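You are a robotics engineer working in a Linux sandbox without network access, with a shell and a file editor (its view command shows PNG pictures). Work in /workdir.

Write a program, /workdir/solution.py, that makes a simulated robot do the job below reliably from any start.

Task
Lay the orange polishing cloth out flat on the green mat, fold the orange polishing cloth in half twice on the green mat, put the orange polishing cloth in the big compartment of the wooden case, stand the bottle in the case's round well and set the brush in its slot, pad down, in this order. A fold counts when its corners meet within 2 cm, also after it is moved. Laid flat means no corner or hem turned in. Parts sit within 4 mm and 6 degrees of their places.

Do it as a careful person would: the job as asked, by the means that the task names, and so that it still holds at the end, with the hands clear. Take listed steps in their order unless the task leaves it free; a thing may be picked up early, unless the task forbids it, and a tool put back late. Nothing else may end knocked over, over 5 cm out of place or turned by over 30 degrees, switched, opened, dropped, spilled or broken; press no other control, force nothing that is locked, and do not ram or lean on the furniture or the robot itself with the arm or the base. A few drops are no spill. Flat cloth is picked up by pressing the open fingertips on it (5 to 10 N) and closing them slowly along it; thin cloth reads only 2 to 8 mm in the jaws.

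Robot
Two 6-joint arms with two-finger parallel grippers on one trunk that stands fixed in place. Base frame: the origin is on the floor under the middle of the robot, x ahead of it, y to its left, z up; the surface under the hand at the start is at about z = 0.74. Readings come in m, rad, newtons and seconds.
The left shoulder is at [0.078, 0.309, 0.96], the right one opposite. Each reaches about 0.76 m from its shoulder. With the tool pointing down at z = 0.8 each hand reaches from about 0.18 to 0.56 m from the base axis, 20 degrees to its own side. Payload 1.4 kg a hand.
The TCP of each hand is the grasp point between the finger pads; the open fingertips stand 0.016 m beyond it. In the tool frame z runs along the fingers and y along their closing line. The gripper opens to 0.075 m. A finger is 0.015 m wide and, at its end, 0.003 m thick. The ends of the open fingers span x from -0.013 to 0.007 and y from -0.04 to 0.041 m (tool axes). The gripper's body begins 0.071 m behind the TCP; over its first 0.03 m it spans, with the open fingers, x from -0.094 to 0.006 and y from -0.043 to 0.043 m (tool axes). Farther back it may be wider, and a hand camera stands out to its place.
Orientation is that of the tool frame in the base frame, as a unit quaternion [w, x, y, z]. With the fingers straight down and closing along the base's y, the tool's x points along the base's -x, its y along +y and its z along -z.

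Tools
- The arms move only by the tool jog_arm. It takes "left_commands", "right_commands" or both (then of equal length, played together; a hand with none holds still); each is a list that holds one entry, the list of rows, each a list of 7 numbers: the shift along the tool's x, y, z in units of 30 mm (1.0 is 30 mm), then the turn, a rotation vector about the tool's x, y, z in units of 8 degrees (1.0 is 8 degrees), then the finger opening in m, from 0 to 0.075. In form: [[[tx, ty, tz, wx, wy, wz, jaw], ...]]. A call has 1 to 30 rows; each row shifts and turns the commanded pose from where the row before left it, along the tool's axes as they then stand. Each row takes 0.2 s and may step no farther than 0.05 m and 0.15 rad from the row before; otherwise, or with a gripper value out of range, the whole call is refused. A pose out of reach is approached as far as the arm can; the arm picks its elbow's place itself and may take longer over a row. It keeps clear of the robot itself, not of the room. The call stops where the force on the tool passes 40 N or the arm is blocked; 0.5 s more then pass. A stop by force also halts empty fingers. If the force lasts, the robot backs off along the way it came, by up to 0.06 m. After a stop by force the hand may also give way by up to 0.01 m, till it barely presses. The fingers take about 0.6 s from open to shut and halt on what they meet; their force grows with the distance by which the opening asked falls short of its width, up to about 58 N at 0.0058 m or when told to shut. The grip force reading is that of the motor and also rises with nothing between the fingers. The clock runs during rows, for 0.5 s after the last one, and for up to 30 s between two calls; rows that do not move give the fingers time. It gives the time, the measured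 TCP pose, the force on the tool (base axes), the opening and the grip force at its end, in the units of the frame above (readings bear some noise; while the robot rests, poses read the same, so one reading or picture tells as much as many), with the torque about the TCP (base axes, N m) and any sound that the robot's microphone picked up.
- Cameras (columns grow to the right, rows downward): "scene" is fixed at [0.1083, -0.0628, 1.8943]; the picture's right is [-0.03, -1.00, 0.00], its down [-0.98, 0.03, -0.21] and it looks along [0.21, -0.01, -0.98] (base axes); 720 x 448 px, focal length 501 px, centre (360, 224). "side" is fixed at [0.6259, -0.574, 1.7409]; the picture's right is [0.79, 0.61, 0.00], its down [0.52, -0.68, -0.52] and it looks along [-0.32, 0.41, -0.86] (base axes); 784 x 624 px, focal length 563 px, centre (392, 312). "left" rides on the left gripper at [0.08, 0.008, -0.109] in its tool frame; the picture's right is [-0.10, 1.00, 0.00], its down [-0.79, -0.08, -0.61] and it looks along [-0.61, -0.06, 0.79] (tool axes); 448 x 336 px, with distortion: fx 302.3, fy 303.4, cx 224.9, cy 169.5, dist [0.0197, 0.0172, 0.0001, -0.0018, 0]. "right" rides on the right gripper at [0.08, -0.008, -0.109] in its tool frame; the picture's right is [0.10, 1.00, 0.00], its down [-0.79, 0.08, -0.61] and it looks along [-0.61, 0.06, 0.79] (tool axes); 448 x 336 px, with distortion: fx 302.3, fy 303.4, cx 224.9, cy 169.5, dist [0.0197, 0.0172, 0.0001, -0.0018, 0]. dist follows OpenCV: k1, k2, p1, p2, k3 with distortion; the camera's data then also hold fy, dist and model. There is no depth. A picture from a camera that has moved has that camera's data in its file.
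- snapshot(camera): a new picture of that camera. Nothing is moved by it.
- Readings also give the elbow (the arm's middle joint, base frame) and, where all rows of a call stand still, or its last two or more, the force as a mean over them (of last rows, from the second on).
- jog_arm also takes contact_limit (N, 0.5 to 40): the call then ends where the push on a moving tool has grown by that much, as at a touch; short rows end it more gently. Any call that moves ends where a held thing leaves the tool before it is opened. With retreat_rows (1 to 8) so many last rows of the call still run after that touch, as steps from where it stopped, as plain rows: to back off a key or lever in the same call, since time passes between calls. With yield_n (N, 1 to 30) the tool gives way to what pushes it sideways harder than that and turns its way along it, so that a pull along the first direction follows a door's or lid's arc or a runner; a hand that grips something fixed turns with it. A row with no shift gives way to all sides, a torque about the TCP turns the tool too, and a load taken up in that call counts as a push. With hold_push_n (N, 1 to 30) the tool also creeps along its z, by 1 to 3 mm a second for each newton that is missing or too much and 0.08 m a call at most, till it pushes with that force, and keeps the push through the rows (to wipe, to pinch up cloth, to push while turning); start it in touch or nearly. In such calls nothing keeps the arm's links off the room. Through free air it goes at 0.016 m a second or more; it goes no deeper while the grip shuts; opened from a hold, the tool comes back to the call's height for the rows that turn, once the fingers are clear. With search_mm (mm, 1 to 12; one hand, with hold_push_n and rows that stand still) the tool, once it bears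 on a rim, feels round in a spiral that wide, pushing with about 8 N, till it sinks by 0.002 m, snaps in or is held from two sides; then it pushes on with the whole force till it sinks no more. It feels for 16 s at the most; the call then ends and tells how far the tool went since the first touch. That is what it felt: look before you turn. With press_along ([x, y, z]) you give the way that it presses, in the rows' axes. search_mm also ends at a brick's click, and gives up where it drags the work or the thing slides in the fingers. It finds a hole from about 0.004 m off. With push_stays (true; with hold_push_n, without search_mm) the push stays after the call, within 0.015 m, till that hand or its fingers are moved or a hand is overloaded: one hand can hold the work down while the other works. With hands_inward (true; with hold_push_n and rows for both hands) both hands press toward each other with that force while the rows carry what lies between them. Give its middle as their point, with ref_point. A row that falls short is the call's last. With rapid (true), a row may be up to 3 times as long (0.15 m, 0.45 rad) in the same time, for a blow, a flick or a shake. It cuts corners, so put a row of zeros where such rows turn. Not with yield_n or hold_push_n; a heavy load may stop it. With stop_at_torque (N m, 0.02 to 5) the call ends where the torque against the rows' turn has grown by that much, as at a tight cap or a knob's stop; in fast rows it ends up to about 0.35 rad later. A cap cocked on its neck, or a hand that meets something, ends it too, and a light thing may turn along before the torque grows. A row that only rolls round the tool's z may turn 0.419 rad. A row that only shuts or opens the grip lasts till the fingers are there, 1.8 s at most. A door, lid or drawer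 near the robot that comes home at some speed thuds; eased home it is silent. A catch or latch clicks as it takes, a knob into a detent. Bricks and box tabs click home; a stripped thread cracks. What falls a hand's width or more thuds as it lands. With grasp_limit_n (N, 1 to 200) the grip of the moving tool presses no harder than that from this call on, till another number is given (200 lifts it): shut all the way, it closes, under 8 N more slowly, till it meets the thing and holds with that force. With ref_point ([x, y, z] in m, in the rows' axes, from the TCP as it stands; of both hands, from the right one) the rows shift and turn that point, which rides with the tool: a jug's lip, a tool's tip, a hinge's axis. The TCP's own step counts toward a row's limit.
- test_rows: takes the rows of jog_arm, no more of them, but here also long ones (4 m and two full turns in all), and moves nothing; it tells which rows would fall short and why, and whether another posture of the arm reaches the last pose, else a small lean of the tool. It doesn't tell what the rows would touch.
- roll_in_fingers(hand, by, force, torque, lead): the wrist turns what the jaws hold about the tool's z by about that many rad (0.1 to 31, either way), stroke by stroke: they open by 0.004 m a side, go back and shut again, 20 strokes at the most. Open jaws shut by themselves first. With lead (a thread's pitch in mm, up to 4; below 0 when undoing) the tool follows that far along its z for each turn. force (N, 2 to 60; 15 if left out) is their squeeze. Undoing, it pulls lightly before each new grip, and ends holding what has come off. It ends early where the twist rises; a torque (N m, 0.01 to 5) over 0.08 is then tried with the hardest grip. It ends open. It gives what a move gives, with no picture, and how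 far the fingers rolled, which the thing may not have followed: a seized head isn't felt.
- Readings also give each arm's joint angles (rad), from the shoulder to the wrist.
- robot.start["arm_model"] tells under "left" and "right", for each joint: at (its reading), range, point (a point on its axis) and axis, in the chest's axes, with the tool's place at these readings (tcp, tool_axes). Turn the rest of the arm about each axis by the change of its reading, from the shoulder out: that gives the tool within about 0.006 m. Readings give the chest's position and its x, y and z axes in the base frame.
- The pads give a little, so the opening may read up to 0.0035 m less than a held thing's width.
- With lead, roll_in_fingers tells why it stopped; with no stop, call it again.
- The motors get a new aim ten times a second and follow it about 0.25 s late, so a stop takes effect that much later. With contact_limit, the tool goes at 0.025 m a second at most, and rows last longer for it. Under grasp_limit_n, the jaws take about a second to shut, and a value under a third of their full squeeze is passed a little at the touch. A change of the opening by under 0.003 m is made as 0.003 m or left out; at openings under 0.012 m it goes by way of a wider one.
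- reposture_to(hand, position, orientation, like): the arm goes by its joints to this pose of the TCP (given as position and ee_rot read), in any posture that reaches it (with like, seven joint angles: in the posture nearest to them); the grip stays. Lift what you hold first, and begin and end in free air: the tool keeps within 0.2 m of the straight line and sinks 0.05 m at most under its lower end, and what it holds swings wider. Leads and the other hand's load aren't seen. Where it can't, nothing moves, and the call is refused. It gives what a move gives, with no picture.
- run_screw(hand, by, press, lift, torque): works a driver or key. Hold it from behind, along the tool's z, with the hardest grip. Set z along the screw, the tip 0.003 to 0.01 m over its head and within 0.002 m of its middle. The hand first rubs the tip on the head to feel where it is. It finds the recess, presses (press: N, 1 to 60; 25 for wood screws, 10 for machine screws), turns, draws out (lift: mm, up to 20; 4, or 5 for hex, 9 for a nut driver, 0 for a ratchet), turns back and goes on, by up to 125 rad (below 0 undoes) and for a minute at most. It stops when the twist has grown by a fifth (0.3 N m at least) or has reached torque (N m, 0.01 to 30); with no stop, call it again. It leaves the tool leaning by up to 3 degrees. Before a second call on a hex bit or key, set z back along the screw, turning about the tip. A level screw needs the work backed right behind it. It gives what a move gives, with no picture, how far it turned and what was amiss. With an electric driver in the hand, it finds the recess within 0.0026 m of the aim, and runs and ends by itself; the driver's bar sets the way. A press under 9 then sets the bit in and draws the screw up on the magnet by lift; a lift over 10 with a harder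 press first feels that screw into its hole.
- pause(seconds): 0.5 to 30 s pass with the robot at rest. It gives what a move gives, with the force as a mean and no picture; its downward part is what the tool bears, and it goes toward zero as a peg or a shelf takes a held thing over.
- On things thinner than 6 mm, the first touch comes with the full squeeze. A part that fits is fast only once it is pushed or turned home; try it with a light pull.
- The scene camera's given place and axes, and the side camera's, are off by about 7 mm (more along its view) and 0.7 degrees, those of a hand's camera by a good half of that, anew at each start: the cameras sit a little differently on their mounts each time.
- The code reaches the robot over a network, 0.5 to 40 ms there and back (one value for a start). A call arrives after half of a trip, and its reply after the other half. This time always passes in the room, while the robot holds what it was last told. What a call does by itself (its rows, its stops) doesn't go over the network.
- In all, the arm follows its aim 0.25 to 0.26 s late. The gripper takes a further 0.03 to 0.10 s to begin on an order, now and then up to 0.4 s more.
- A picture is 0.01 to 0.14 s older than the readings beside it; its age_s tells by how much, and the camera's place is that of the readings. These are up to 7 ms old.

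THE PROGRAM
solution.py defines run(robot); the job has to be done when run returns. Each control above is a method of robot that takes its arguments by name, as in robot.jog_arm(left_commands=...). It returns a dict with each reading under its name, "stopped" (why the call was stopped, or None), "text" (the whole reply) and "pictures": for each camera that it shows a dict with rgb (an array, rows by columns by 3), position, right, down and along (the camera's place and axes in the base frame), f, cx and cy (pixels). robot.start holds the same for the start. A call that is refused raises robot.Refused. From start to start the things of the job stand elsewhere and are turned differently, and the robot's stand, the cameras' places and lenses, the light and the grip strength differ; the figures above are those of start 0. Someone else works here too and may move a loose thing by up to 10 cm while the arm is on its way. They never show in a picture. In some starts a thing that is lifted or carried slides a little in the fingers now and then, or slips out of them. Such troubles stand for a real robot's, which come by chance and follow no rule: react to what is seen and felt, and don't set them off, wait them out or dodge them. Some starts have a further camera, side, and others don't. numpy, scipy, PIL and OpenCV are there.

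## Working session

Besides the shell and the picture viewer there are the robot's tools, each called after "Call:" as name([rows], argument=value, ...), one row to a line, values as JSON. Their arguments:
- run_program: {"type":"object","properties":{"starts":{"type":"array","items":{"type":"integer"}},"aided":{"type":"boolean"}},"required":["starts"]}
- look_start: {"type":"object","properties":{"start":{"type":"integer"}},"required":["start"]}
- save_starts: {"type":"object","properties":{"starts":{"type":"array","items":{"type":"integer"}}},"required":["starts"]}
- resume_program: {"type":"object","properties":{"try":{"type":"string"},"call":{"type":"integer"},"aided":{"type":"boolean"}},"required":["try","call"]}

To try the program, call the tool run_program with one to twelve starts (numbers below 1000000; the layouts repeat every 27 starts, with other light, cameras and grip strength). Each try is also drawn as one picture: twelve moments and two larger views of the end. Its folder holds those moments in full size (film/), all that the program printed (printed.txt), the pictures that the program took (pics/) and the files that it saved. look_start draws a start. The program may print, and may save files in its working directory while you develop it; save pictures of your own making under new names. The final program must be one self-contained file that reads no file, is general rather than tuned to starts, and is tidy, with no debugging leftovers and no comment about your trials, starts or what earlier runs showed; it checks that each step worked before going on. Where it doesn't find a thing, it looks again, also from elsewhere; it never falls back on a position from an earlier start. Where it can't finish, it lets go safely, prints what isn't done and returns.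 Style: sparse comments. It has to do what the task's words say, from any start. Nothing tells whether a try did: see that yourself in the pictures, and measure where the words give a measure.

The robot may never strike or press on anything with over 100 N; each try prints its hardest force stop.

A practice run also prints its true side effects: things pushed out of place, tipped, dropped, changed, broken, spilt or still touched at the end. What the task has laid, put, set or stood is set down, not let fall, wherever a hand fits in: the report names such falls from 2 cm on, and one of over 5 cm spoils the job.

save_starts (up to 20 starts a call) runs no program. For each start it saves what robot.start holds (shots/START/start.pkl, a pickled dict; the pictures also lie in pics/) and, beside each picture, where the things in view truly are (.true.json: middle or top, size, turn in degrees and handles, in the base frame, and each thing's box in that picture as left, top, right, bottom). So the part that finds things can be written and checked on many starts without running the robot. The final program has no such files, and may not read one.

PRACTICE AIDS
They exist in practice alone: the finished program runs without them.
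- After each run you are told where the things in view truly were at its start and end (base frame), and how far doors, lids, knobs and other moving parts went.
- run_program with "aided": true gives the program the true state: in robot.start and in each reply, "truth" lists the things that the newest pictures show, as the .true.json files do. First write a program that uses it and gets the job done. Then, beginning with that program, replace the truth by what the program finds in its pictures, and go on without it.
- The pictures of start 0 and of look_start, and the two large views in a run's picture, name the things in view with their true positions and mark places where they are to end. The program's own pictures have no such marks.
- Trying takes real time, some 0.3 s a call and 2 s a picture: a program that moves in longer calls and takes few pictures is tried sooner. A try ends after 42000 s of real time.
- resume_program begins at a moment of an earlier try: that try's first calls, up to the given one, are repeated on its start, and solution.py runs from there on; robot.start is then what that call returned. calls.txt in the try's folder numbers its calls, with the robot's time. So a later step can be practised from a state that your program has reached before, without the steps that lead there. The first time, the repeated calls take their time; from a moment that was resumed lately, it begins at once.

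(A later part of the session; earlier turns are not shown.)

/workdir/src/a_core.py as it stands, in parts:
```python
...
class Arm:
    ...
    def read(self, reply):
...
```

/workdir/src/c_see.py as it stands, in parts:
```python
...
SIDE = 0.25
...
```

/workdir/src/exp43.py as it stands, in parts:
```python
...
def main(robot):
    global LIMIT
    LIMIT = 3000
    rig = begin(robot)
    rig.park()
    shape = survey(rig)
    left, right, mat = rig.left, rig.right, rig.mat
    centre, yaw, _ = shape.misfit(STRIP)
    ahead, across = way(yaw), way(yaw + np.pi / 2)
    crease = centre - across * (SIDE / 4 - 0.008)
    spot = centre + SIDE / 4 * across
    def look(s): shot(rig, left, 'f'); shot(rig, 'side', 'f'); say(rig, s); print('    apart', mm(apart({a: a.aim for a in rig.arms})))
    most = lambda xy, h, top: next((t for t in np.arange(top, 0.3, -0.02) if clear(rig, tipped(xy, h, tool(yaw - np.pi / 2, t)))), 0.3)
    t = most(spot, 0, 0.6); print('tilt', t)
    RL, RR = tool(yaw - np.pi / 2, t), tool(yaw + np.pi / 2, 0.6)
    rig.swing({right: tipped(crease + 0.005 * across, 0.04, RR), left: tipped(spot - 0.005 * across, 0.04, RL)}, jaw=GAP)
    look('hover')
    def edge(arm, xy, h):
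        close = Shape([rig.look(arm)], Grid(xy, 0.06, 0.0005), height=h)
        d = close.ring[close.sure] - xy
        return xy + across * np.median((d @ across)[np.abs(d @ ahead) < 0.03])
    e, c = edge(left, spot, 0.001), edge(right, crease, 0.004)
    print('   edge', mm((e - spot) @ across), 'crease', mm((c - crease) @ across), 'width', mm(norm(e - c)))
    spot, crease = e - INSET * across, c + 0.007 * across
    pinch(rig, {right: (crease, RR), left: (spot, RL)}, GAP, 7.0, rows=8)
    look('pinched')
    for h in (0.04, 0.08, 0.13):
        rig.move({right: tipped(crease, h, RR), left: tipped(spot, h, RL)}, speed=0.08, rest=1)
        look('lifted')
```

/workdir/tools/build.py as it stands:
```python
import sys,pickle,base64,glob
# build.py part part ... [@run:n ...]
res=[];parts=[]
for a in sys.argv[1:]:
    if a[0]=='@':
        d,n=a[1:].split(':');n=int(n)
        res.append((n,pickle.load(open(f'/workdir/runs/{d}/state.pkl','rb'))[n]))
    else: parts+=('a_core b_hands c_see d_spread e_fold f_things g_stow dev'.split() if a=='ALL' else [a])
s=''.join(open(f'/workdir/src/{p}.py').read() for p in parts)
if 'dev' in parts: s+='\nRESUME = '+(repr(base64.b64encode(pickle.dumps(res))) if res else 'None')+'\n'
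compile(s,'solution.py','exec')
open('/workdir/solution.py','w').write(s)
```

```bash
cd /workdir && cat src/c_see.py src/e_fold.py src/dev.py
```

```text
# ---------------------------------------------------------------- seeing the cloth

SIDE = 0.25


def grow(mask, size):
    return cv2.dilate(mask.astype(np.uint8), np.ones((size, size), np.uint8)) > 0


def cloth_pixels(view, dimmest=-1.2):
    """Masks of the cloth and of the bare table or mat; everything else hides the table."""
    red, yellow, light = np.moveaxis(chroma(view.rgb) - view.wood, -1, 0)
    cloth = (red > 0.09 + 0.3 * np.maximum(yellow, 0)) & (light > dimmest)
    mat = red < -0.42
    border = grow(cloth, 5) & grow(mat, 5)
    cloth |= border & (red > -0.1) & (yellow > -0.25) & ~grow(~cloth & ~border & (np.abs(red) < 0.1), 3)
    bare = (mat | border | (np.abs(red - 0.3 * yellow) < 0.1) & (yellow > -0.17) & (light > -1.1)) & ~cloth
    return cloth & (view.hidden == 0), bare & (view.hidden == 0)


class Corner:
    """A bend of the outline, with straight lines fitted to both its sides."""

    def __init__(self, shape, index):
        ring, step = shape.ring, shape.spacing
        self.index = index
        self.sides, self.lengths, lines, rough, known = [], [], [], [], []
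        for sense in (1, -1):
            run = (index + sense * np.arange(int(0.27 / step))) % len(ring)
            near = slice(int(0.007 / step), int(0.034 / step))
            mean, along = fit_line(ring[run[near]])
            lines.append((mean, along))
            rough.append(np.std(cross(along, ring[run[near]] - mean)))
            known.append(shape.sure[run[:near.stop]].mean())
            length = 0.034
            while length < 0.26 and shape.sure[run[int(length / step)]]:
                points = ring[run[near.start:int((length + 0.008) / step)]]
                mean, along = fit_line(points)
                if np.abs(cross(along, points - mean)).max() > 0.002 + 0.015 * length:
                    break
                length += 0.008
            self.sides.append(lines[-1][1])
            self.lengths.append(length)
        (p, u), (q, v) = lines
        self.angle = np.arccos(np.clip(u @ v, -1, 1))
        self.xy = p + u * cross(q - p, v) / cross(u, v) if abs(cross(u, v)) > 0.3 else ring[index]
        self.inward = unit(u + v)
        self.blunt = np.linalg.norm(ring - self.xy, axis=1).min()
        self.rough, self.known = max(rough), min(known)
        self.cost = ((self.angle - np.pi / 2) / 0.17) ** 2 + (self.blunt / (0.001 + shape.grain)) ** 2
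        self.cost += (self.rough / 0.0007) ** 2 + 10 * (1 - self.known) + sum(0.03 / n for n in self.lengths)


def cross(a, b):
    return a[..., 0] * b[..., 1] - a[..., 1] * b[..., 0]


def fit_line(points):
    mean = points.mean(0)
    along = np.linalg.svd(points - mean, full_matrices=False)[2][0]
    return mean, along * np.sign(along @ (points[-1] - points[0]) + 1e-12)


class Shape:
    """The cloth's outline on the table, as these views show it."""

    def __init__(self, views, grid, hidden=(), height=0.001, dimmest=-1.2):
        self.grid, points = grid, grid.points(height)
        seen, free = [], []
        for view in views:
            cloth, bare = cloth_pixels(view, dimmest)
            seen.append(view.sample(cv2.GaussianBlur(cloth.astype(np.float32), (0, 0), 0.6), points))
            free.append(view.sample(cv2.GaussianBlur(bare.astype(np.float32), (0, 0), 0.6), points))
        self.grain = min(norm(v.pos - points[len(points) // 2, len(points) // 2]) / v.K[0, 0] for v in views)
        self.bare = np.max(free, 0) > 0.5
        mask = (np.max(seen, 0) > 0.5) & ~self.bare
        for centre, half, _ in hidden:
            mask &= (np.abs(grid.xy - centre) > half).any(-1)
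        self.mask = ndi.binary_fill_holes(largest(ndi.binary_opening(mask, iterations=1)))
        self.area = self.mask.sum() * grid.step ** 2
        self.corners = []
        if self.area < 0.001:
            return
        self.centre = grid.xy[self.mask].mean(0)
        ring = cv2.findContours(self.mask.astype(np.uint8), cv2.RETR_EXTERNAL, cv2.CHAIN_APPROX_NONE)[0][0][:, 0, ::-1]
        ring = ndi.gaussian_filter1d(grid.origin + ring * grid.step, 1.0, axis=0, mode="wrap")
        run = np.r_[0, np.cumsum(np.linalg.norm(np.roll(ring, -1, 0) - ring, axis=1))]
        self.spacing = 0.001
        even = np.arange(0, run[-1], self.spacing)
        ring = np.stack([np.interp(even, run, np.r_[c, c[0]]) for c in ring.T], 1)
        self.ring = ring = ring if cross(ring, np.roll(ring, -1, 0)).sum() > 0 else ring[::-1]
        along = unit(np.roll(ring, -8, 0) - np.roll(ring, 8, 0))
        self.inward = np.c_[-along[:, 1], along[:, 0]]
        self.sure = grid.value(self.bare, ring - self.inward * (0.002 + 1.5 * self.grain)) > 0.5
        ahead, behind = unit(np.roll(ring, -18, 0) - ring), unit(ring - np.roll(ring, 18, 0))
        bend = np.arctan2(cross(behind, ahead), (behind * ahead).sum(1))
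        peaks = np.nonzero((bend > 0.6) & (bend == ndi.maximum_filter1d(bend, 25, mode="wrap")))[0]
        self.corners = sorted((Corner(self, i) for i in peaks), key=lambda c: c.cost)

    def box(self):
        """The four outermost points, by their signs along x and y, and how far the outline strays from their sides."""
        yaw = wrap(np.radians(cv2.minAreaRect(self.ring.astype(np.float32))[2]), np.pi / 2)
        keys = (1, 1), (-1, 1), (-1, -1), (1, -1)
        points = np.array([self.ring[np.argmax(self.ring @ way(yaw + heading(key)))] for key in keys])
        outside = cross(self.ring[:, None] - points, unit(np.roll(points, -1, 0) - points)).max(1)
        return dict(zip(keys, points)), np.abs(outside).max()

    def misfit(self, size):
        """The pose of the rectangle of this size that fits best, and the outline's greatest distance from it."""
        centre, half = self.centre, np.array(size) / 2
        yaw = wrap(np.radians(cv2.minAreaRect(self.ring.astype(np.float32))[2]), np.pi / 2)
        for _ in range(4):
            axes = rot([0, 0, yaw])[:2, :2]
            local = (self.ring - centre) @ axes
            over = np.abs(local) - half
            out = axes.T[np.argmax(over, 1)] * np.sign(local[np.arange(len(local)), np.argmax(over, 1)])[:, None]
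            step = np.linalg.lstsq(np.c_[out, cross(self.ring - centre, out)], over.max(1), rcond=None)[0]
            centre, yaw = centre + step[:2], yaw + step[2]
        blunt = [np.linalg.norm(local - half * key, axis=1).min() - self.grain for key in product((-1, 1), repeat=2)]
        return centre, yaw, max(np.abs(over.max(1)).max(), *blunt)

    def fits(self, size, within):
        return self.area > 0.7 * size[0] * size[1] and self.misfit(size)[2] < within


# ---------------------------------------------------------------- folding and packing the cloth

FLAT, STRIP, SQUARE = (SIDE, SIDE), (SIDE, SIDE / 2), (SIDE / 2, SIDE / 2)
PSI, CY, CD = 0.05, -0.16, -0.09  # DEV


def unmoved(rig, arm, shape):
    """Whether the hand's camera still finds the cloth where the survey did."""
    view = rig.look(arm)
    cloth, bare = (view.sample(mask, shape.grid.points(0.004)) > 0.5 for mask in cloth_pixels(view))
    depth = ndi.distance_transform_edt(shape.mask) - ndi.distance_transform_edt(~shape.mask)
    depth *= shape.grid.step
    wrong = bare & (depth > 0.012) | cloth & (depth < -0.012) & (depth > -0.03)
    print('   unmoved', arm.side, int(wrong.sum() * shape.grid.step ** 2 * 1e6))  # DEV
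    return wrong.sum() * shape.grid.step ** 2 < 0.0005


def pinch_middle(rig, shape, places):
    must(hover(rig, places, GAP) and all(unmoved(rig, arm, shape) for arm in places), "the cloth has been moved")
    if not pinch(rig, places, GAP, 7.0, rows=8):
        iron(rig, places)
        raise Setback("the pinch missed the cloth")


def fold_once(rig, shape):
    """Both hands lift the cloth by its middle line, give it a quarter turn and lay one half on the other."""
    mat, places, beside = rig.mat, {}, rig.home(rig.right)
    centre, yaw, _ = shape.misfit(FLAT)
    for arm, inset, least in ((rig.left, 0.014, 0.25), (rig.right, 0.028, 0.0)):
        xy = centre + arm.sign * way(yaw + np.pi / 2) * (SIDE / 2 - inset)
        R = pinch_tool(rig, arm, xy, yaw - np.pi / 2, 0.3, least, beside, [0])
        must(R is not None, "the cloth is out of reach")
        print('   tool %s %.2f %.2f' % (arm.side, facing(R), np.arccos(-R[2, 2])))  # DEV
        places[arm], arm.body, beside = (xy, R), wrap(yaw - facing(R)), tipped(xy, 0, R)
    pinch_middle(rig, shape, places)
    say(rig, 'pinched1')  # DEV
    span, middle = between(rig) + 0.006, (tip(rig.left) + tip(rig.right))[:2] / 2

    def go(path, **options):
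        must(rig.move({arm: [reach(rig, arm, xy + arm.sign * span / 2 * way(turn + np.pi / 2), height, turn - arm.body,
                                   least, skew * (turn - yaw)) for xy, height, turn in path]
                       for arm, least, skew in ((rig.left, 0.6, -0.4), (rig.right, 0.2, 0))}, **options))

    crease = mat.point(np.clip(0.48 - mat.centre[0], -0.025, -0.005), np.clip(CY - mat.centre[1], CD, 0.0) + 0.015)
    turn = mat.yaw + np.pi / 2 + PSI
    go([(middle, 0.06, yaw), (middle, 0.135, yaw)], speed=0.1)
    go([(middle + (crease + 0.18 * way(turn) - middle) * t, 0.135, yaw + (turn - yaw) * t)
        for t in np.linspace(0, 1, 17)[1:]], speed=0.15, rest=4)
    say(rig, 'hang1')  # DEV
    arc = (0.165, 0.105), (0.11, 0.09), (0.06, 0.06), (0.025, 0.03), (0, 0.008)
    go([(crease + s * way(turn), height, turn) for s, height in arc], speed=0.1, rest=1)
    say(rig, 'down1')  # DEV
    unclasp(rig, rig.arms, 0.02)
    go([(crease - s * way(turn), height, turn) for s, height in ((0.035, 0.01), (0.045, 0.07))], speed=0.08)


def fold_twice(rig, shape):
    """The right hand raises the strip's middle to a ridge and the left grips that; as one, they lay half on half."""
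    left, right, mat = rig.left, rig.right, rig.mat
    centre, yaw, _ = shape.misfit(STRIP)
    ahead, across = way(yaw), way(yaw + np.pi / 2)
    crease = centre - across * (SIDE / 4 - 0.008)
    spot = crease + 0.09 * across
    tilt = next((t for t in np.arange(0.84, 0.6, -0.02) if clear(rig, tipped(spot, 0.028, tool(yaw - np.pi / 2, t)))), 0.6)
    print('   tilt L %.2f' % tilt)  # DEV
    R = tool(yaw - np.pi / 2, tilt)
    ridge = {left: tipped(spot, 0.028, R), right: tipped(crease, 0.06, tool(yaw + np.pi / 2, 0.45))}
    must(all(arm.margin(pose) > 0.03 for arm, pose in ridge.items()), "the cloth is out of reach")
    pinch_middle(rig, shape, {right: (crease, tool(yaw + np.pi / 2, 0.6))})
    must(rig.move({right: ridge[right]}, speed=0.08))
    must(rig.swing({left: tipped(spot + 0.04 * across, 0.09, R)}, jaw=0.06))
    must(rig.move({left: [tipped(spot + 0.015 * across, 0.05, R), ridge[left]]}, speed=0.1, rest=1))
    all3(rig, 'f'); say(rig, 'ridge')  # DEV
    rig.grip([left], 0, 6)
    if not clasps(left):
        release(rig, [left])
        iron(rig, {right: (crease, tool(yaw + np.pi / 2, 0.6))})
        raise Setback("the left hand missed the ridge")
    say(rig, 'both')  # DEV
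    middle = (tip(left) + tip(right)) / 2
    level = rot(0.26 * np.r_[ahead, 0])
    holds = {arm: (level @ (arm.pose[0] - at(middle, middle[2]) + arm.sign * 0.001 * np.r_[across, 0]),
                   level @ arm.pose[1]) for arm in rig.arms}

    def pair(xy, height, least):
        options = []
        for lean in np.arange(least, 0.75, 0.05):
            T = rot(-lean * np.r_[across, 0])
            poses = {arm: (at(xy, height) + T @ p, T @ R) for arm, (p, R) in holds.items()}
            options.append((min(0.12, *(arm.margin(pose) for arm, pose in poses.items())), poses))
        return max(options, key=lambda option: option[0])[1]

    def go(path, **options):
        poses = [pair(*stop) for stop in path]
        must(rig.move({arm: [stop[arm] for stop in poses] for arm in rig.arms}, **options))

    end = mat.point(np.clip(0.38 - mat.centre[0], -0.115, -0.05), np.clip(mat.local(middle)[1] - 0.125 * ahead[1], -0.1, 0.1))
    go([(middle, 0.065, 0.0), (middle, 0.125, 0.3), (end + 0.17 * ahead, 0.125, 0.3)], speed=0.1, rest=2)
    say(rig, 'hang2')  # DEV
    arc = (0.165, 0.1), (0.11, 0.09), (0.06, 0.06), (0.025, 0.03), (0, 0.012)
    go([(end + s * ahead, height, 0.3) for s, height in arc], speed=0.1, rest=1)
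    all3(rig, 'f'); say(rig, 'down2')  # DEV
    unclasp(rig, rig.arms, 0.024)
    go([(end - s * ahead, height, 0.3) for s, height in ((0.035, 0.018), (0.045, 0.07))], speed=0.08)


def pack(rig, shape):
    """The left hand gets a finger under the second crease and lays the cloth in the bay, tail first."""
    arm, stack, gap = rig.left, 0.006, 0.05
    centre, yaw, _ = shape.misfit(SQUARE)
    ahead = way(yaw)
    inner = centre + ahead * (np.percentile((shape.ring - centre) @ ahead, 10) + gap - 0.008)
    square = wrap(heading(rig.case.R[:, 0]), np.pi)

    def closing(width, tilt, rise=0.0):
        lean = np.arcsin(min(stack / (width + 0.003), 0.55))
        R, toe = tool(yaw - np.pi / 2, tilt, lean), np.array([min(0.005, 0.04 * tilt - 0.003), width / 2, TIP])
        return (at(inner, min(stack, np.sin(lean) * (width + 0.003)) + rise) - R @ toe, R), toe

    def over_bay(path, tilt):
        return [tipped(rig.case.point(BAY) + x * way(square) + 0.004 * way(square + np.pi / 2), height,
                       tool(square - np.pi / 2, tilt, lean)) for x, height, lean in path]

    def bearing(width, push):
        pose, toe = closing(width, tilt)
        return arm.pressing(pose, push, toe)

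    tilt = max(np.arange(0, 0.55, 0.05), key=lambda t: min(0.12, *(arm.margin(closing(w, t)[0]) for w in (gap, 0.006))))
    print('   tilt pack %.2f' % tilt)  # DEV
    must(arm.margin(closing(gap, tilt)[0]) > 0.03, "the cloth is out of reach")
    must(hover(rig, {arm: (centre, tool(yaw - np.pi / 2, tilt))}, gap) and unmoved(rig, arm, shape), "the cloth has been moved")
    must(rig.move({arm: [closing(gap, tilt, rise)[0] for rise in (0.04, 0.006)]}, speed=0.1))
    rig.send({arm: [(bearing(gap, push), gap) for push in (0, 2.5, 5, 5)]
              + [(bearing(width, 5), width) for width in np.arange(gap - 0.004, 0.011, -0.004)]
              + [(bearing(0.006, 5), 0)] * 2})
    say(rig, 'shut')  # DEV
    must(clasps(arm), "the left hand missed the crease")
    here = tip(arm)[:2]
    must(rig.move({arm: [tipped(here + s * ahead, height, tool(yaw - np.pi / 2, tilt, lean))
                         for s, height, lean in ((0, 0.03, 0.5), (0.05, 0.135, 0.45), (0.05, 0.16, 0.5))]}, speed=0.1))
    all3(rig, 'f'); say(rig, 'hang3')  # DEV
    must(rig.move({arm: over_bay([(0.11, 0.16, 0.7), (0.11, 0.115, 0.7)], tilt)}, speed=0.15, rest=2))
    arc = (0.065, 0.105, 0.55), (0.015, 0.072, 0.4), (-0.02, 0.042, 0.3), (-0.043, 0.024, 0.3)
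    must(rig.move({arm: over_bay(arc, tilt)}, speed=0.1, rest=1))
    all3(rig, 'f'); say(rig, 'down3')  # DEV
    unclasp(rig, [arm], 0.018)
    rig.move({arm: over_bay([(-0.055, 0.026, 0.3), (-0.075, 0.045, 0.3), (-0.075, 0.1, 0.3)], tilt)}, speed=0.08)


def on_case(rig):
    """The cloth in or on the case, whose wood is of its hue but darker."""
    view = inspect(rig, rig.left, at(rig.case.point(BAY), FLOOR), 0.22)
    keep(rig, 'bay', [view])  # DEV
    return Shape([view], Grid(rig.case.point((0, 0)), 0.24, 0.001), height=FLOOR + 0.004, dimmest=-0.55)


def is_packed(rig):
    locate_case(rig)
    shape = on_case(rig)
    if shape.area > 0.001: print('   bay', mm(shape.misfit(SQUARE)[2]), mm(np.ptp(shape.ring, axis=0)), mm(np.abs([rig.case.local(xy) - BAY for xy in shape.ring]).max(0)))  # DEV
    return shape.fits(SQUARE, 0.014) and max(np.abs(rig.case.local(xy) - BAY).max() for xy in shape.ring) < 0.083


def fetch(rig):
    """Takes hold of the cloth if it lies in the case or on top of it."""
    arm = rig.left
    for _ in range(3):
        locate_case(rig)
        on_table = survey(rig).area
        shape = on_case(rig)
        local = np.abs((shape.grid.xy - rig.case.point(BAY)) @ rig.case.R[:2, :2]).max(-1)
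        depth = ndi.distance_transform_edt(shape.mask) * shape.grid.step
        in_bay = depth * (local < 0.045)
        if in_bay.max() > 0.02:
            depth, floor = in_bay, FLOOR
        elif on_table < 0.003 and depth.max() > 0.015:
            floor = RIM
        else:
            return
        xy = shape.grid.xy.reshape(-1, 2)[np.argmax(depth)]
        R = reach(rig, arm, xy, floor, arm.bearing(xy), 0.1)[1]
        rig.swing({arm: tipped(xy, 0.09, R)}, jaw=GAP)
        if pinch(rig, {arm: (xy, R)}, GAP, 6.0, floor + 0.003, 6):
            arm.body = 0.0
            carry(rig, {arm: [[*xy, 0.28, facing(R)]]})
            return
        release(rig, [arm])


def advance(rig, step, shape, size):
    """Tries the step, and again if the cloth is left as it was; returns the outline that comes of it."""
    for _ in range(3):
        try:
            step(rig, shape)
            done = True
        except Setback as setback:
            print('  setback', step.__name__, setback)  # DEV
            must(not any(arm.holding for arm in rig.arms), setback)
            done = False
        release(rig, rig.arms)
        shape = survey(rig)
        say(rig, step.__name__ + ' %s' % (mm([shape.misfit(z)[2] for z in (FLAT, STRIP, SQUARE)]) if shape.area > 0.001 else None))  # DEV
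        if shape.area > 0.001: print('   extents', mm(cv2.minAreaRect(shape.ring.astype(np.float32))[1]), 'yaw %.2f' % shape.misfit(size)[1])  # DEV
        if done or not shape.fits(size, 0.007 if size == FLAT else 0.012):
            break
    return shape


def fold_and_pack(rig):
    for _ in range(10):
        try:
            shape = advance(rig, fold_once, spread(rig), FLAT)
            must(shape.fits(STRIP, 0.011), "the first fold is askew")
            shape = advance(rig, fold_twice, shape, STRIP)
            must(shape.fits(SQUARE, 0.011), "the second fold is askew")
            advance(rig, pack, shape, SQUARE)
            if is_packed(rig):
                return
        except Setback as setback:
            print('Spreading the cloth anew:', setback)
        if not any(arm.holding for arm in rig.arms):
            fetch(rig)
    raise Failed("the cloth would not stay folded")


# ---- DEV
import pickle, base64, time as _time
np.set_printoptions(precision=3, suppress=True, linewidth=170)
import builtins
def print(*a, **k):
    with open('log.txt', 'a') as f: builtins.print(*a, file=f, **k)
LIMIT = 600
class Spy:
    def __init__(s, robot):
        s.r = robot; s.start = robot.start; s.Refused = robot.Refused; s.truth = {}; s.n = 0; s.t = 0
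        s.note(robot.start)
    def note(s, r):
        for x in r.get('truth', []): s.truth[x['name']] = x
        s.t = r.get('time', s.t)
    def __getattr__(s, k):
        def f(**kw):
            if s.t > LIMIT: raise Failed('dev limit')
            r = getattr(s.r, k)(**kw); s.n += 1; s.note(r)
            if k == 'jog_arm':
                for l in r['text'].split('\n'):
                    if 'out of reach' in l: print('   !', s.n, l[:170])
                if r['stopped'] and 'contact_limit' not in kw: print('   ! stopped', s.n, r['stopped'])
            return r
        return f
def tru(rig, P):
    P = np.array(P, float); m = np.array(rig.robot.truth['green mat']['top'])
    P[..., :2] = (P[..., :2] - m[:2]) @ rig.mat.R[:2, :2].T + rig.mat.centre
    return P
def own(rig): return tru(rig, rig.robot.truth['orange polishing cloth']['own_corners'])
def mm(v): return np.round(np.asarray(v) * 1000).astype(int).tolist()
_states = {}
def checkpoint(rig, **extra):
    _states[rig.robot.n] = dict(mat=(rig.mat.centre, rig.mat.yaw), fixed=rig.fixed, wood=rig.wood, obstacles=rig.obstacles, extra=extra, truth=dict(rig.robot.truth),
        arms=[(a.error, a.command, a.jaw, a.holding, a.body) for a in rig.arms])
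    pickle.dump(_states, open('state.pkl', 'wb'))
def say(rig, what, look=False, **extra):
    if look: keep(rig, what, rig.overview()[::-1])
    checkpoint(rig, **extra)
    t = rig.robot.truth.get('orange polishing cloth')
    if t is None or what in ('over', 'stowed', 'cal'): print('[%d %.0fs] %s' % (rig.robot.n, rig.robot.t, what)); return
    print('[%d %.0fs] %s open %.2f top %d' % (rig.robot.n, rig.robot.t, what, t['lies_open'], 1000 * (t['top_z'] - TABLE)),
          str(mm(own(rig) - at(rig.mat.centre))).replace(' ', ''), 'w', mm([a.width * 10 for a in rig.arms]))
    if t['top_z'] < 0.7: raise Failed('fell')
def begin(robot):
    rig = Rig(Spy(robot))
    if RESUME:
        now = np.r_[rig.left.reading[0], rig.right.reading[0]]
        def off(z):
            a, b = z[1]['truth'].get('orange polishing cloth'), rig.robot.truth.get('orange polishing cloth')
            return norm(np.r_[z[1]['arms'][0][1][0], z[1]['arms'][1][1][0]] - now) + (norm(np.array(a['own_corners']) - b['own_corners']) if b else 0)
        n, s = min(pickle.loads(base64.b64decode(RESUME)), key=off)
        if 'orange polishing cloth' not in rig.robot.truth:
            rig.robot.snapshot(camera='scene'); n, s = min(pickle.loads(base64.b64decode(RESUME)), key=off); n += 1
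        rig.mat = Mat(*s['mat']); rig.fixed = s['fixed']; rig.robot.n = n
        rig.robot.truth = {**s['truth'], **rig.robot.truth}
        for a, z in zip(rig.arms, s['arms']): a.error, a.command, a.jaw, a.holding, a.body = z
        rig.wood, rig.obstacles = s['wood'], s['obstacles']
        rig.extra = s['extra']
    else:
        rig.calibrate(); say(rig, 'cal')
    return rig
def run(robot):
    try: main(robot)
    except Exception:
        import traceback; print('EXC', traceback.format_exc().strip().split('\n')[-1], [(f.name, f.lineno) for f in traceback.extract_tb(__import__('sys').exc_info()[2])][1:-2])
_data = []
def keep(rig, label, views, **extra):
    t = rig.robot.truth.get('orange polishing cloth')
    _data.append(dict(label=label, n=rig.robot.n, views=[dict(v.__dict__) for v in views], mat=(rig.mat.centre, rig.mat.yaw), own=own(rig) if t else None,
                      truth=dict(rig.robot.truth), tips=[tip(a) if a.holding else None for a in rig.arms], **extra))
    pickle.dump(_data[-1], open('d%03d.pkl' % len(_data), 'wb'))
def tell(rig, what, thing, view=None):
    name = {'Bottle': 'cleaner bottle', 'Brush': 'record brush', 'Case': 'wooden case'}[type(thing).__name__]
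    t = rig.robot.truth.get(name)
    if view is not None: keep(rig, what, [view], thing=(type(thing).__name__, thing.p, thing.R))
    if t is None: print('  [%d] %s %s' % (rig.robot.n, what, name), mm(thing.p), 's%.2f' % thing.score); return
    c = thing.p + thing.R[:, 2] * {'Bottle': 0.049, 'Brush': 0.015, 'Case': 0.018}[type(thing).__name__]
    T = tru(rig, t['centre'])
    cs = rig.robot.truth.get('wooden case')
    print('  [%d] %-9s %-6s err %s s%.2f tilt %.1f/%s yaw %.1f/%s' % (rig.robot.n, what, name.split()[-1], np.round((c - T) * 1000, 1), thing.score, np.degrees(np.arccos(min(1, thing.R[2, 2]))), t['tilt'],
          np.degrees(heading(thing.R[:, 0]) - rig.mat.yaw), t['yaw'] + 90), 'in case', mm(np.array(t['centre']) - [*cs['centre'][:2], TABLE]) if cs else '')
def shot(rig, arm, label): keep(rig, label, [rig.look(arm)])
def all3(rig, label, third='side'):
    for cam in (rig.left, rig.right, third if third in rig.fixed else 'scene'): shot(rig, cam, label)
def closeups(rig, what):
    rig.park(); views = rig.overview()[::-1]
    c = at(tru(rig, rig.robot.truth['orange polishing cloth']['centre']))
    keep(rig, what, views + [inspect(rig, rig.left, c, 0.17)])
    rig.park(); say(rig, what)
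```

```bash
cd /workdir && sed -n 368,478p src/a_core.py
```

```text
        good = (G[:, 0] > 0.05) & (G[:, -1] < -0.04) & (G[:, -1] > -0.19) & (L.min(1) > 0.65 * L[:, 0])
        D = G * L
        f = (D - D[:, -1:]) / (D[:, :1] - D[:, -1:] + 1e-6)
        i, n = np.maximum(np.argmax(f < 0.5, 1), 1), np.arange(len(c))
        k = steps[i - 1] + 0.5 * (f[n, i - 1] - 0.5) / (f[n, i - 1] - f[n, i] + 1e-6)
        found.append((c + out * k[:, None])[good][::3])
    return np.vstack(found)


class Mat:
    """The mat is the common reference of all cameras and both arms."""

    def __init__(self, centre, yaw):
        self.centre, self.yaw = np.array(centre, float), yaw
        self.R = rot([0, 0, yaw])

    def point(self, x, y):
        return self.centre + self.R[:2, :2] @ [x, y]

    def local(self, xy):
        return (np.asarray(xy)[..., :2] - self.centre) @ self.R[:2, :2]

    def misfit(self, pos, R, rays):
        """Miss of each ray from the nearest edge, in pixels, and its slope by a twist of the camera."""
        d = rays @ R.T
        P = pos + d * ((TABLE - pos[2]) / np.minimum(d[:, 2], -1e-3))[:, None]
        local = self.local(P)
        over = np.abs(local) - MAT_HALF
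        axis, n = np.argmax(over, 1), np.arange(len(P))
        out, along = self.R.T[axis] * np.sign(local[n, axis])[:, None], self.R.T[1 - axis]
        m = np.cross(P - out * over[n, axis][:, None] - pos, along)
        far = np.linalg.norm(m, axis=1, keepdims=True)
        scale = 302 * np.sign((m * out).sum(1))[:, None]
        return (m * d * scale / far).sum(1), np.c_[np.cross(d, along), np.cross(d, m)] * scale / far

    def table_colour(self, views):
        grid = Grid(self.centre, 0.3, 0.004)
        over = (np.abs(self.local(grid.xy)) - MAT_HALF).max(-1)
        ring = (over > 0.015) & (over < 0.08) & (self.local(grid.xy)[..., 0] > -0.1)
        seen = np.vstack([v.sample(chroma(v.rgb), grid.points(), np.nan)[ring] for v in views])
        seen = seen[np.isfinite(seen[:, 0])]
        return np.median(seen[(seen[:, 0] > 0.08) & (seen[:, 0] < 0.42) & (seen[:, 2] > 4.3)], 0)

    def align(self, view):
        """Corrects the pose of a fixed camera."""
        rays = view.rays(mat_edge(view))
        if len(rays) < 30:
            return
        pos, R, x = view.pos, view.R, np.zeros(6)
        sigma = np.repeat([0.012, 0.012], 3)
        for k in range(10):
            r, J = self.misfit(pos + x[:3], rot(x[3:]) @ R, rays)
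            Jw = J / (0.3 * (1 + (r / max(0.4, 10 * 0.5 ** k)) ** 2))[:, None]
            x -= np.linalg.solve(J.T @ Jw + np.diag(1 / sigma ** 2), Jw.T @ r + x / sigma ** 2)
        view.pos, view.R = pos + x[:3], rot(x[3:]) @ R


def find_mat(views):
    fits = []
    for view in views:
        grid = Grid([0.5, 0.0], 0.6, 0.004)
        seen = largest(ndi.binary_opening(view.sample(greenness(view.rgb)[2], grid.points()) > 0.5))
        if seen.sum() * grid.step ** 2 < 0.5 * 4 * MAT_HALF.prod():
            continue
        centre, size, angle = cv2.minAreaRect(grid.xy[seen].astype(np.float32))
        if np.abs(np.sort(size) - 2 * MAT_HALF).max() < 0.025:
            yaw = np.radians(angle) + (np.pi / 2 if size[0] > size[1] else 0)
            fits.append([*centre, wrap(yaw, np.pi)])
    if fits:
        x, y, yaw = np.mean(fits, 0)
        return Mat([x, y], yaw)
    return None


# ---------------------------------------------------------------- motion

class Rig:
    """Both arms and all cameras, in the frame that the mat defines."""

    def __init__(self, robot):
        self.robot = robot
        self.left, self.right = self.arms = [Arm(side, robot.start) for side in ("left", "right")]
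        self.fixed = {name: None for name in ("scene", "side") if name in robot.start["pictures"]}
        self.mat = self.case = None
        self.wood = {}
        self.obstacles = []

    def other(self, arm):
        return self.left if arm is self.right else self.right

    def send(self, plan, **options):
        """Plays lists of (nominal pose, jaw); returns whether all of it was carried out."""
        steps = [{arm: own[min(i, len(own) - 1)] for arm, own in plan.items()}
                 for i in range(max(len(own) for own in plan.values()))]
        resumed = 0
        while steps:
            rows, reached = {arm: [] for arm in plan}, []
            done = 0
            while done < len(steps) and len(reached) < 30:
                parts = 1
                for arm, ((p, R), _) in steps[done].items():
                    p0, R0 = arm.command
                    parts = max(parts, np.ceil(max(norm(p - p0) / 0.048, norm(rotvec(R0.T @ R)) / 0.145)))
                for arm, (pose, arm.jaw) in steps[done].items():
                    (p0, R0), (p, R) = arm.command, blend(arm.command, pose, 1 / parts)
                    row = np.r_[R0.T @ (p - p0) / 0.03, np.degrees(rotvec(R0.T @ R)) / 8]
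                    rows[arm].append([*np.where(np.abs(row) < 1e-6, 0, row).tolist(), float(arm.jaw)])
                    arm.command = p, R
                reached.append(done)
                done += parts == 1
            reply = self.robot.jog_arm(**{arm.side + "_commands": [rows[arm]] for arm in plan}, **options)
```

```bash
cd /workdir && cat src/d_spread.py; cat tools/both.sh; cat tools/raw.py
```

```text
# ---------------------------------------------------------------- spreading the cloth

HEM = 0.008
ONE_LAYER = 0.0025


def survey(rig):
    views = rig.overview()
    shape = Shape(views, Grid(rig.mat.point(0, -0.1), 0.48, 0.0015), rig.obstacles)
    keep(rig, 'survey', views)  # DEV
    return shape


def lane(rig):
    """Where across the mat both arms work best."""
    return np.clip(-rig.mat.centre[1], -0.035, 0.035)


def inside(xy, inward, closing, gap):
    """The spot nearest to a corner at which both open fingertips stand on the cloth."""
    sides = [way(heading(inward) + turn) for turn in (-np.pi / 4, np.pi / 4)]
    return xy + sum(u * (HEM + 0.003 * abs(cross(u, closing)) + gap / 2 * abs(u @ closing)) for u in sides)


def closer(rig, arm, xy, inward, within=0.015):
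    """The corner near `xy` as the hand's camera shows it, or None if there is no cloth there."""
    view = rig.look(arm)
    close = Shape([view], Grid(xy, 0.09, 0.0007), rig.obstacles)
    keep(rig, 'close', [view], xy=xy, corner=True)  # DEV
    if close.area < 0.001 or np.linalg.norm(close.ring - xy, axis=1).min() > within + 0.005:
        return None
    for c in close.corners:
        if norm(c.xy - xy) < within and c.known > 0.5 and c.blunt < 0.01:
            return c.xy, c.inward
    return close.ring[np.argmin(np.linalg.norm(close.ring - xy, axis=1))], inward


def take(rig, corners, gap=GAP, slack=0.7, single=False):
    """Each arm pinches its corner (xy, inward, turn), the ridge being turned from the corner's middle line."""
    depth = dict.fromkeys(corners, 0.0)

    def places(arms):
        found = {}
        for arm in arms:
            xy, inward, turn = corners[arm]
            xy, ridge = xy + depth[arm] * inward, heading(inward) + turn
            R = pinch_tool(rig, arm, inside(xy, inward, way(ridge + np.pi / 2), gap), ridge, slack,
                           0.3 * (len(corners) - 1))
            if R is None:
                print('   no tool', arm.side, mm(xy - rig.mat.centre))  # DEV
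                return None
            found[arm] = inside(xy, inward, R[:2, 1], gap), R
            arm.body = wrap(heading(inward) - facing(R))
        return found

    corners = dict(corners)
    for attempt in range(3):
        arms = [arm for arm in corners if not arm.holding]
        plan = places(arms)
        if plan is None or not hover(rig, {arm: ((xy + corners[arm][0]) / 2, R) for arm, (xy, R) in plan.items()}, gap):
            return False
        for arm in arms:
            seen = closer(rig, arm, *corners[arm][:2])
            if seen is None:
                print('   not there')  # DEV
                return False
            corners[arm] = (*seen, corners[arm][2])
        plan = places(arms)
        if plan is None:
            return False
        pinch(rig, plan, gap)
        for arm in arms: d = np.linalg.norm(_data[-1]['own'][:, :2] - corners[arm][0], axis=1); print('   take', arm.side, mm(corners[arm][0] - rig.mat.centre), 'c%d miss %d' % (d.argmin(), 1000 * d.min()), 'body %.1f tilt %.2f gap %d' % (arm.body, np.arccos(-plan[arm][1][2, 2]), gap * 1000), 'w %d' % (arm.width * 1e4))  # DEV
        again = [arm for arm in arms if not arm.holding or single and attempt < 2 and arm.width > ONE_LAYER]
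        if not again:
            return True
        gap += 0.01 * any(not arm.holding for arm in again)
        for arm in again:
            depth[arm] += 0.02 * bool(arm.holding)
        let_go(rig, again, gap)
    return False


def release(rig, arms):
    let_go(rig, arms)
    rig.park(*arms)


def trail(rig, arm, length=0.33):
    """Lets the cloth hang from one hand and draws it out on the table, its tail towards the other arm."""
    mat, s = rig.mat, arm.sign
    start = mat.point(-0.10, -0.12 * s + (s < 0) * 0.04)
    start[1] = np.clip(start[1], -0.16, 0.06)
    along = unit([0.42, 0.9 * s])
    yaw = heading(-along) - arm.body
    here = tip(arm)
    carry(rig, {arm: [[*(here[:2] + start) / 2, length - 0.05, yaw], [*start, length + 0.02, yaw]]}, rest=2)
    carry(rig, {arm: [[*(start + along * 0.13), length - 0.08, yaw],
                      [*(start + along * (length + 0.04)), 0.035 + 0.015 * s, yaw]]}, speed=0.15, least=0.45)


def sweep(rig, span, path, inward, across=None, **options):
    """Takes both hands abreast through waypoints (x on the mat, height)."""
    across = lane(rig) if across is None else across
    carry(rig, {arm: [[*rig.mat.point(x, across + arm.sign * span / 2), height, -arm.sign * inward - arm.body]
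                      for x, height in path] for arm in rig.arms}, **options)


def between(rig):
    return norm((tip(rig.left) - tip(rig.right))[:2])


def draw(rig, span, inward, start, end, height):
    """Lets the cloth hang between both hands and draws it down on the mat."""
    sweep(rig, min(between(rig), span), [(0.0, 0.22)], inward, least=0.4)
    sweep(rig, span, [(start, 0.225)], inward, least=0.4, rest=2)
    say(rig, '  hang %.3f of %.3f' % (between(rig), span))  # DEV
    sweep(rig, span, [(start + 0.4 * (end - start), 0.165), (end, height)], inward, speed=0.15, least=0.4)


def lay_away(rig, inward):
    draw(rig, between(rig) + 0.012, inward, -0.16, 0.085, 0.015)


def lay_flat(rig, span):
    """Draws the cloth towards the robot; the hands touch down moving back, or the near hem would turn under."""
    draw(rig, span, np.pi / 4, min(0.18, 0.71 - rig.mat.centre[0]), -0.081, 0.027)
    sweep(rig, span, [(-0.076, 0.012), (-0.059, 0.006)], np.pi / 4, speed=0.08, least=0.4)
    places = {arm: (tip(arm)[:2], pinch_tool(rig, arm, tip(arm)[:2], facing(arm.aim[1]), 0.3, 0.3)) for arm in rig.arms}
    if all(R is not None for _, R in places.values()):
        iron(rig, places, shift=rig.mat.R[:2, :2] @ [-0.044, 0])


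def first_hold(rig, shape, tried):
    for c, arm in product(shape.corners, (rig.right, rig.left)):
        fresh = all(norm(c.xy - xy) > 0.015 for xy in tried)
        if fresh and c.known > 0.5 and pinch_tool(rig, arm, c.xy + 0.03 * c.inward, heading(c.inward)) is not None:
            tried.append(c.xy)
            return take(rig, {arm: (c.xy, c.inward, 0)}, 0.04)
    tried.clear()
    return False


def open_out(rig, holder):
    """From any hold to the farthest corner, from there to a neighbouring one; then lays the cloth down by these two.
    Returns whether its near edge is the one that was dragged, and so the clean one."""
    trail(rig, holder)
    free, shape, grip = rig.other(holder), survey(rig), tip(holder)[:2]
    far = np.linalg.norm(shape.ring - grip, axis=1)
    say(rig, 'trail %s far %.3f' % (holder.side, far.max()))  # DEV
    tails = [(c.xy, c.inward) for c in shape.corners if norm(c.xy - grip) > far.max() - 0.03]
    xy, inward = tails[0] if tails else (shape.ring[np.argmax(far)], shape.inward[np.argmax(far)])
    if not take(rig, {free: (xy, inward, 0)}, 0.036):
        return False
    lay_away(rig, np.pi / 2)
    release(rig, [holder])
    holder, free = free, holder
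    shape, grip = survey(rig), tip(holder)[:2]
    say(rig, 'folded')  # DEV
    print('   corners', [(mm(c.xy - rig.mat.centre), mm(norm(c.xy - grip)), round(float(c.cost), 1), round(float(max(u @ unit(grip - c.xy) for u in c.sides)), 2), 'T' if np.linalg.norm(own(rig)[:, :2] - c.xy, axis=1).min() < 0.01 else '') for c in shape.corners[:3]])  # DEV
    near = [c for c in shape.corners if 0.14 < norm(c.xy - grip) < 0.26 and c.xy[0] < grip[0] - 0.07]
    if not near:
        return False
    c = near[0]
    edge = max(c.sides, key=lambda u: u @ (grip - c.xy))
    clean = norm(c.xy - grip) > 0.185 and c.cost < 12 and edge @ unit(grip - c.xy) > 0.93
    if not take(rig, {free: (c.xy, c.inward, np.pi / 4 * np.sign(cross(c.inward, grip - c.xy)))}, single=True):
        return False
    clean = clean and max(arm.width for arm in rig.arms) < ONE_LAYER
    print('   clean', clean, mm(between(rig)))  # DEV
    if clean:
        lay_flat(rig, min(between(rig) + 0.025, 0.228))
    else:
        lay_away(rig, np.pi / 4)
    release(rig, rig.arms)
    return not clean


def stretch(rig, shape):
    """Drags the corners, two opposite ones at a time, to where those of the flat cloth belong."""
    centre = np.array([-0.008, lane(rig)])
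    done, misfits = None, []
    for _ in range(4):
        misfits.append(shape.misfit((SIDE, SIDE))[2])
        corners, _ = shape.box()
        moves = {key: rig.mat.point(*(centre + np.array(key) * (SIDE / 2 + 0.002))) - xy for key, xy in corners.items()}
        say(rig, '  stretch misfit %d moves %d' % (1000 * misfits[-1], 1000 * max(map(norm, moves.values()))))  # DEV
        if is_flat(rig, shape) or len(misfits) > 2 and misfits[-1] > 0.5 * misfits[-3]:
            break
        k = -done if done else max((1, -1), key=lambda k: max(moves[-k, 1] @ [-k, 1], moves[k, -1] @ [k, -1]))
        stroke(rig, {arm: (corners[key] - 0.014 * np.array(key), corners[key] - 0.014 * np.array(key) + moves[key], 3.0)
                     for arm, key in ((rig.left, (-k, 1)), (rig.right, (k, -1)))})
        shape, done = survey(rig), k
    return shape


def is_flat(rig, shape):
    centre, yaw, misfit = shape.misfit((SIDE, SIDE))
    return (misfit < 0.0065 and abs(yaw - rig.mat.yaw) < 0.12 and abs(rig.mat.local(centre)[1] - lane(rig)) < 0.02
            and (np.abs(rig.mat.local(shape.ring)) < MAT_HALF).all())


def relay(rig, shape, dragged):
    """Takes a half spread cloth by its near edge and lays it anew; turned over if that edge is in doubt."""
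    corners, _ = shape.box()
    near, depth = corners[-1, 1] - corners[-1, -1], min(norm(corners[1, s] - corners[-1, s]) for s in (1, -1))
    clean = norm(near) > 0.22 and (dragged or depth > 0.24) and all(
        any(norm(c.xy - corners[-1, s]) < 0.012 and c.cost < 12 for c in shape.corners) for s in (1, -1))
    say(rig, 'relay clean %s' % clean)  # DEV
    holds = {arm: (corners[-1, arm.sign], way(heading(near) - np.pi / 2 - arm.sign * np.pi / 4), -arm.sign * np.pi / 4)
             for arm in rig.arms}
    taken = take(rig, holds, slack=0.4)
    clean = clean and max(arm.width for arm in rig.arms) < ONE_LAYER
    if taken and clean:
        lay_flat(rig, min(between(rig) + 0.02, 0.238))
    elif taken:
        lay_away(rig, np.pi / 4)
    release(rig, rig.arms)
    return taken and not clean


def spread(rig):
    tried, relays, dragged = [], 0, False
    for _ in range(40):
        try:
            holder = next((arm for arm in rig.arms if arm.holding), None)
            if holder:
                release(rig, [rig.other(holder)])
                relays, dragged = 0, open_out(rig, holder)
                continue
            rig.park()
            shape = survey(rig)
            say(rig, 'free area %.2f stray %d' % (shape.area / SIDE ** 2, 1000 * shape.box()[1]))  # DEV
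            if shape.area > 0.8 * SIDE ** 2 and shape.box()[1] < 0.012 and not dragged:
                shape = stretch(rig, shape)
            if is_flat(rig, shape):
                return shape
            if shape.area > 0.6 * SIDE ** 2 and relays < 4:
                relays, dragged = relays + 1, relay(rig, shape, dragged)
            else:
                first_hold(rig, shape, tried)
        except Setback as slip:
            print(slip)  # DEV
            dragged = False
    raise Failed("the cloth would not lie flat")
#!/bin/bash
# both.sh labels closeLabel [rows]: log, hand pictures and the close-up of the newest run
cd /workdir; d=$(ls -d runs/* | tail -1); echo $d; cut -c1-170 $d/log.txt
CROP=0 python3 tools/raw.py $d $1 6 260; cp view/t.png view/u.png; python3 tools/cl.py $2 300 $d
python3 -c "
import cv2,numpy as np
a,b=cv2.imread('view/u.png'),cv2.imread('view/t.png');b=np.pad(b,((0,0),(0,max(0,a.shape[1]-b.shape[1])),(0,0)))[:,:a.shape[1]];cv2.imwrite('view/t.png',np.vstack([a,b]))"
import sys,glob,pickle,os,numpy as np,cv2
# raw.py run labels(comma) cols W [first last] : hand pictures, cropped round the fingers
d,labs,cols,W=sys.argv[1],sys.argv[2].split(','),int(sys.argv[3]),int(sys.argv[4])
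ims=[]
for f in sorted(glob.glob(d+'/d0*.pkl')+glob.glob(d+'/d1*.pkl')):
    r=pickle.load(open(f,'rb'))
    if r['label'] in labs:
        im=r['views'][0]['rgb']
        if os.environ.get('CROP','1')=='1' and im.shape[0]==336: im=im[40:250,105:345]
        if im.shape[0]>336:
            import sys; sys.path.insert(0,'/workdir/tools')
            from drawshape import mkview
            u=mkview(r['views'][0]).project(np.array(r['truth']['orange polishing cloth']['centre'])[None])[0].astype(int)
            im=np.pad(im,((100,100),(100,100),(0,0)))[u[1]+100-70:u[1]+100+70,u[0]+100-80:u[0]+100+80] if os.environ.get('CROP','1')=='1' else np.pad(im,((100,100),(100,100),(0,0)))[u[1]+100-75:u[1]+100+75,u[0]:u[0]+200]
        im=cv2.resize(im,(W,int(W*im.shape[0]/im.shape[1])),interpolation=cv2.INTER_CUBIC)[...,::-1].copy()
        cv2.putText(im,'%s %d'%(r['label'],r['n']),(3,12),0,0.4,(255,255,255),1)
        ims.append(im)
if len(sys.argv)>5: ims=ims[int(sys.argv[5]):int(sys.argv[6])]
while len(ims)%cols: ims.append(np.zeros_like(ims[0]))
cv2.imwrite('/workdir/view/t.png',np.vstack([np.hstack(ims[i:i+cols]) for i in range(0,len(ims),cols)]))
```

```bash
cd /workdir && sed -i 's/e, c = edge(left, spot, 0.001), edge(right, crease, 0.004)/e, c = edge(left, spot, 0.001), crease - 0.008 * across/' src/exp43.py && python3 - <<'E'
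s=open('src/exp43.py').read()
s=s.replace("crease = centre - across * (SIDE / 4 - 0.008)\n    spot = centre + SIDE / 4 * across","d = shape.ring - centre; mid = (d @ across)[np.abs(d @ ahead) < 0.03]\n    crease = centre + across * (np.median(mid[mid < 0]) + 0.008)\n    spot = centre + np.median(mid[mid > 0]) * across")
open('src/exp43.py','w').write(s)
E
python3 tools/build.py ALL exp43 @061_start0:120; ls runs | tail -8
```

```text
058_start17
059_start17
060_start17
061_start0
062_start0
063_start0
064_start0
065_start0
```

Call:
resume_program(try="061_start0", call=120, aided=true)

```text
start 0: the program ran to its end; ended at 221 s after 23 calls; force stops 0; side effects: care cloth is still touched; picture: runs/066_start0/film.png
truly, at the start (base frame, m): orange polishing cloth middle [0.447, -0.444, 0.756], its own corners [[0.411, -0.342, 0.741], [0.452, -0.416, 0.741], [0.53, -0.51, 0.741], [0.487, -0.414, 0.741]], 26% lying open; green mat top [0.475, -0.155, 0.74], turned -90.0 degrees; big compartment of the wooden case top [0.435, 0.198, 0.75], turned -90.0 degrees; cleaner bottle middle [0.5, 0.435, 0.789], turned -43.0 degrees; record brush middle [0.399, 0.332, 0.76], turned -81.0 degrees; cleaning job tray middle [0.435, 0.21, 0.747], turned -90.0 degrees; wooden case middle [0.435, 0.168, 0.758], turned -90.0 degrees
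truly, at the end (base frame, m): orange polishing cloth middle [0.473, -0.102, 0.814], its own corners [[0.463, -0.048, 0.75], [0.469, -0.043, 0.749], [0.478, -0.043, 0.763], [0.457, -0.058, 0.757]], 11% lying open; green mat top [0.475, -0.155, 0.74], turned -90.0 degrees; cleaner bottle middle [0.5, 0.435, 0.789], turned -43.0 degrees; record brush middle [0.399, 0.332, 0.76], turned -81.0 degrees; wooden case middle [0.435, 0.168, 0.758], turned -90.0 degrees; cleaning job tray middle [0.435, 0.21, 0.747], turned -90.0 degrees
truly, parts that move: channel one fader slides from 0 (shut) to 70 (open) mm: 0 at the start, 0 to 0 on the way, 0 at the end
```

```bash
cd /workdir; d=$(ls -d runs/* | tail -1); echo $d; cut -c1-200 $d/log.txt; CROP=0 python3 tools/raw.py $d f 4 380
```

```text
runs/066_start0
tilt 0.43999999999999984
[126 203s] hover open 0.51 top 16 [[-130,113,1],[125,130,1],[111,130,12],[-133,87,5]] w [460, 460]
    apart 24
   edge 3 crease -8 width 126
   ! stopped 130 stopped in row 7 (right hand): the held thing left the tool; the commanded pose is now the measured one
   offs [[[0,-1,11],[-1,-1,9]],[[1,-1,2],[-2,2,-1]],[[0,-1,1],[-1,1,-1]]] [[3, 9], [-4, 124]]
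[134 217s] pinched open 0.44 top 29 [[-117,108,1],[103,118,1],[98,116,12],[-116,95,6]] w [15, 19]
    apart 34
[137 218s] lifted open 0.40 top 52 [[-107,110,1],[95,122,1],[90,120,12],[-106,98,7]] w [15, 19]
    apart 34
[140 219s] lifted open 0.30 top 89 [[-79,108,1],[65,122,1],[63,121,7],[-78,96,6]] w [15, 19]
    apart 34
[143 221s] lifted open 0.11 top 141 [[-12,107,10],[-6,112,9],[3,112,23],[-18,97,17]] w [15, 19]
    apart 34
```

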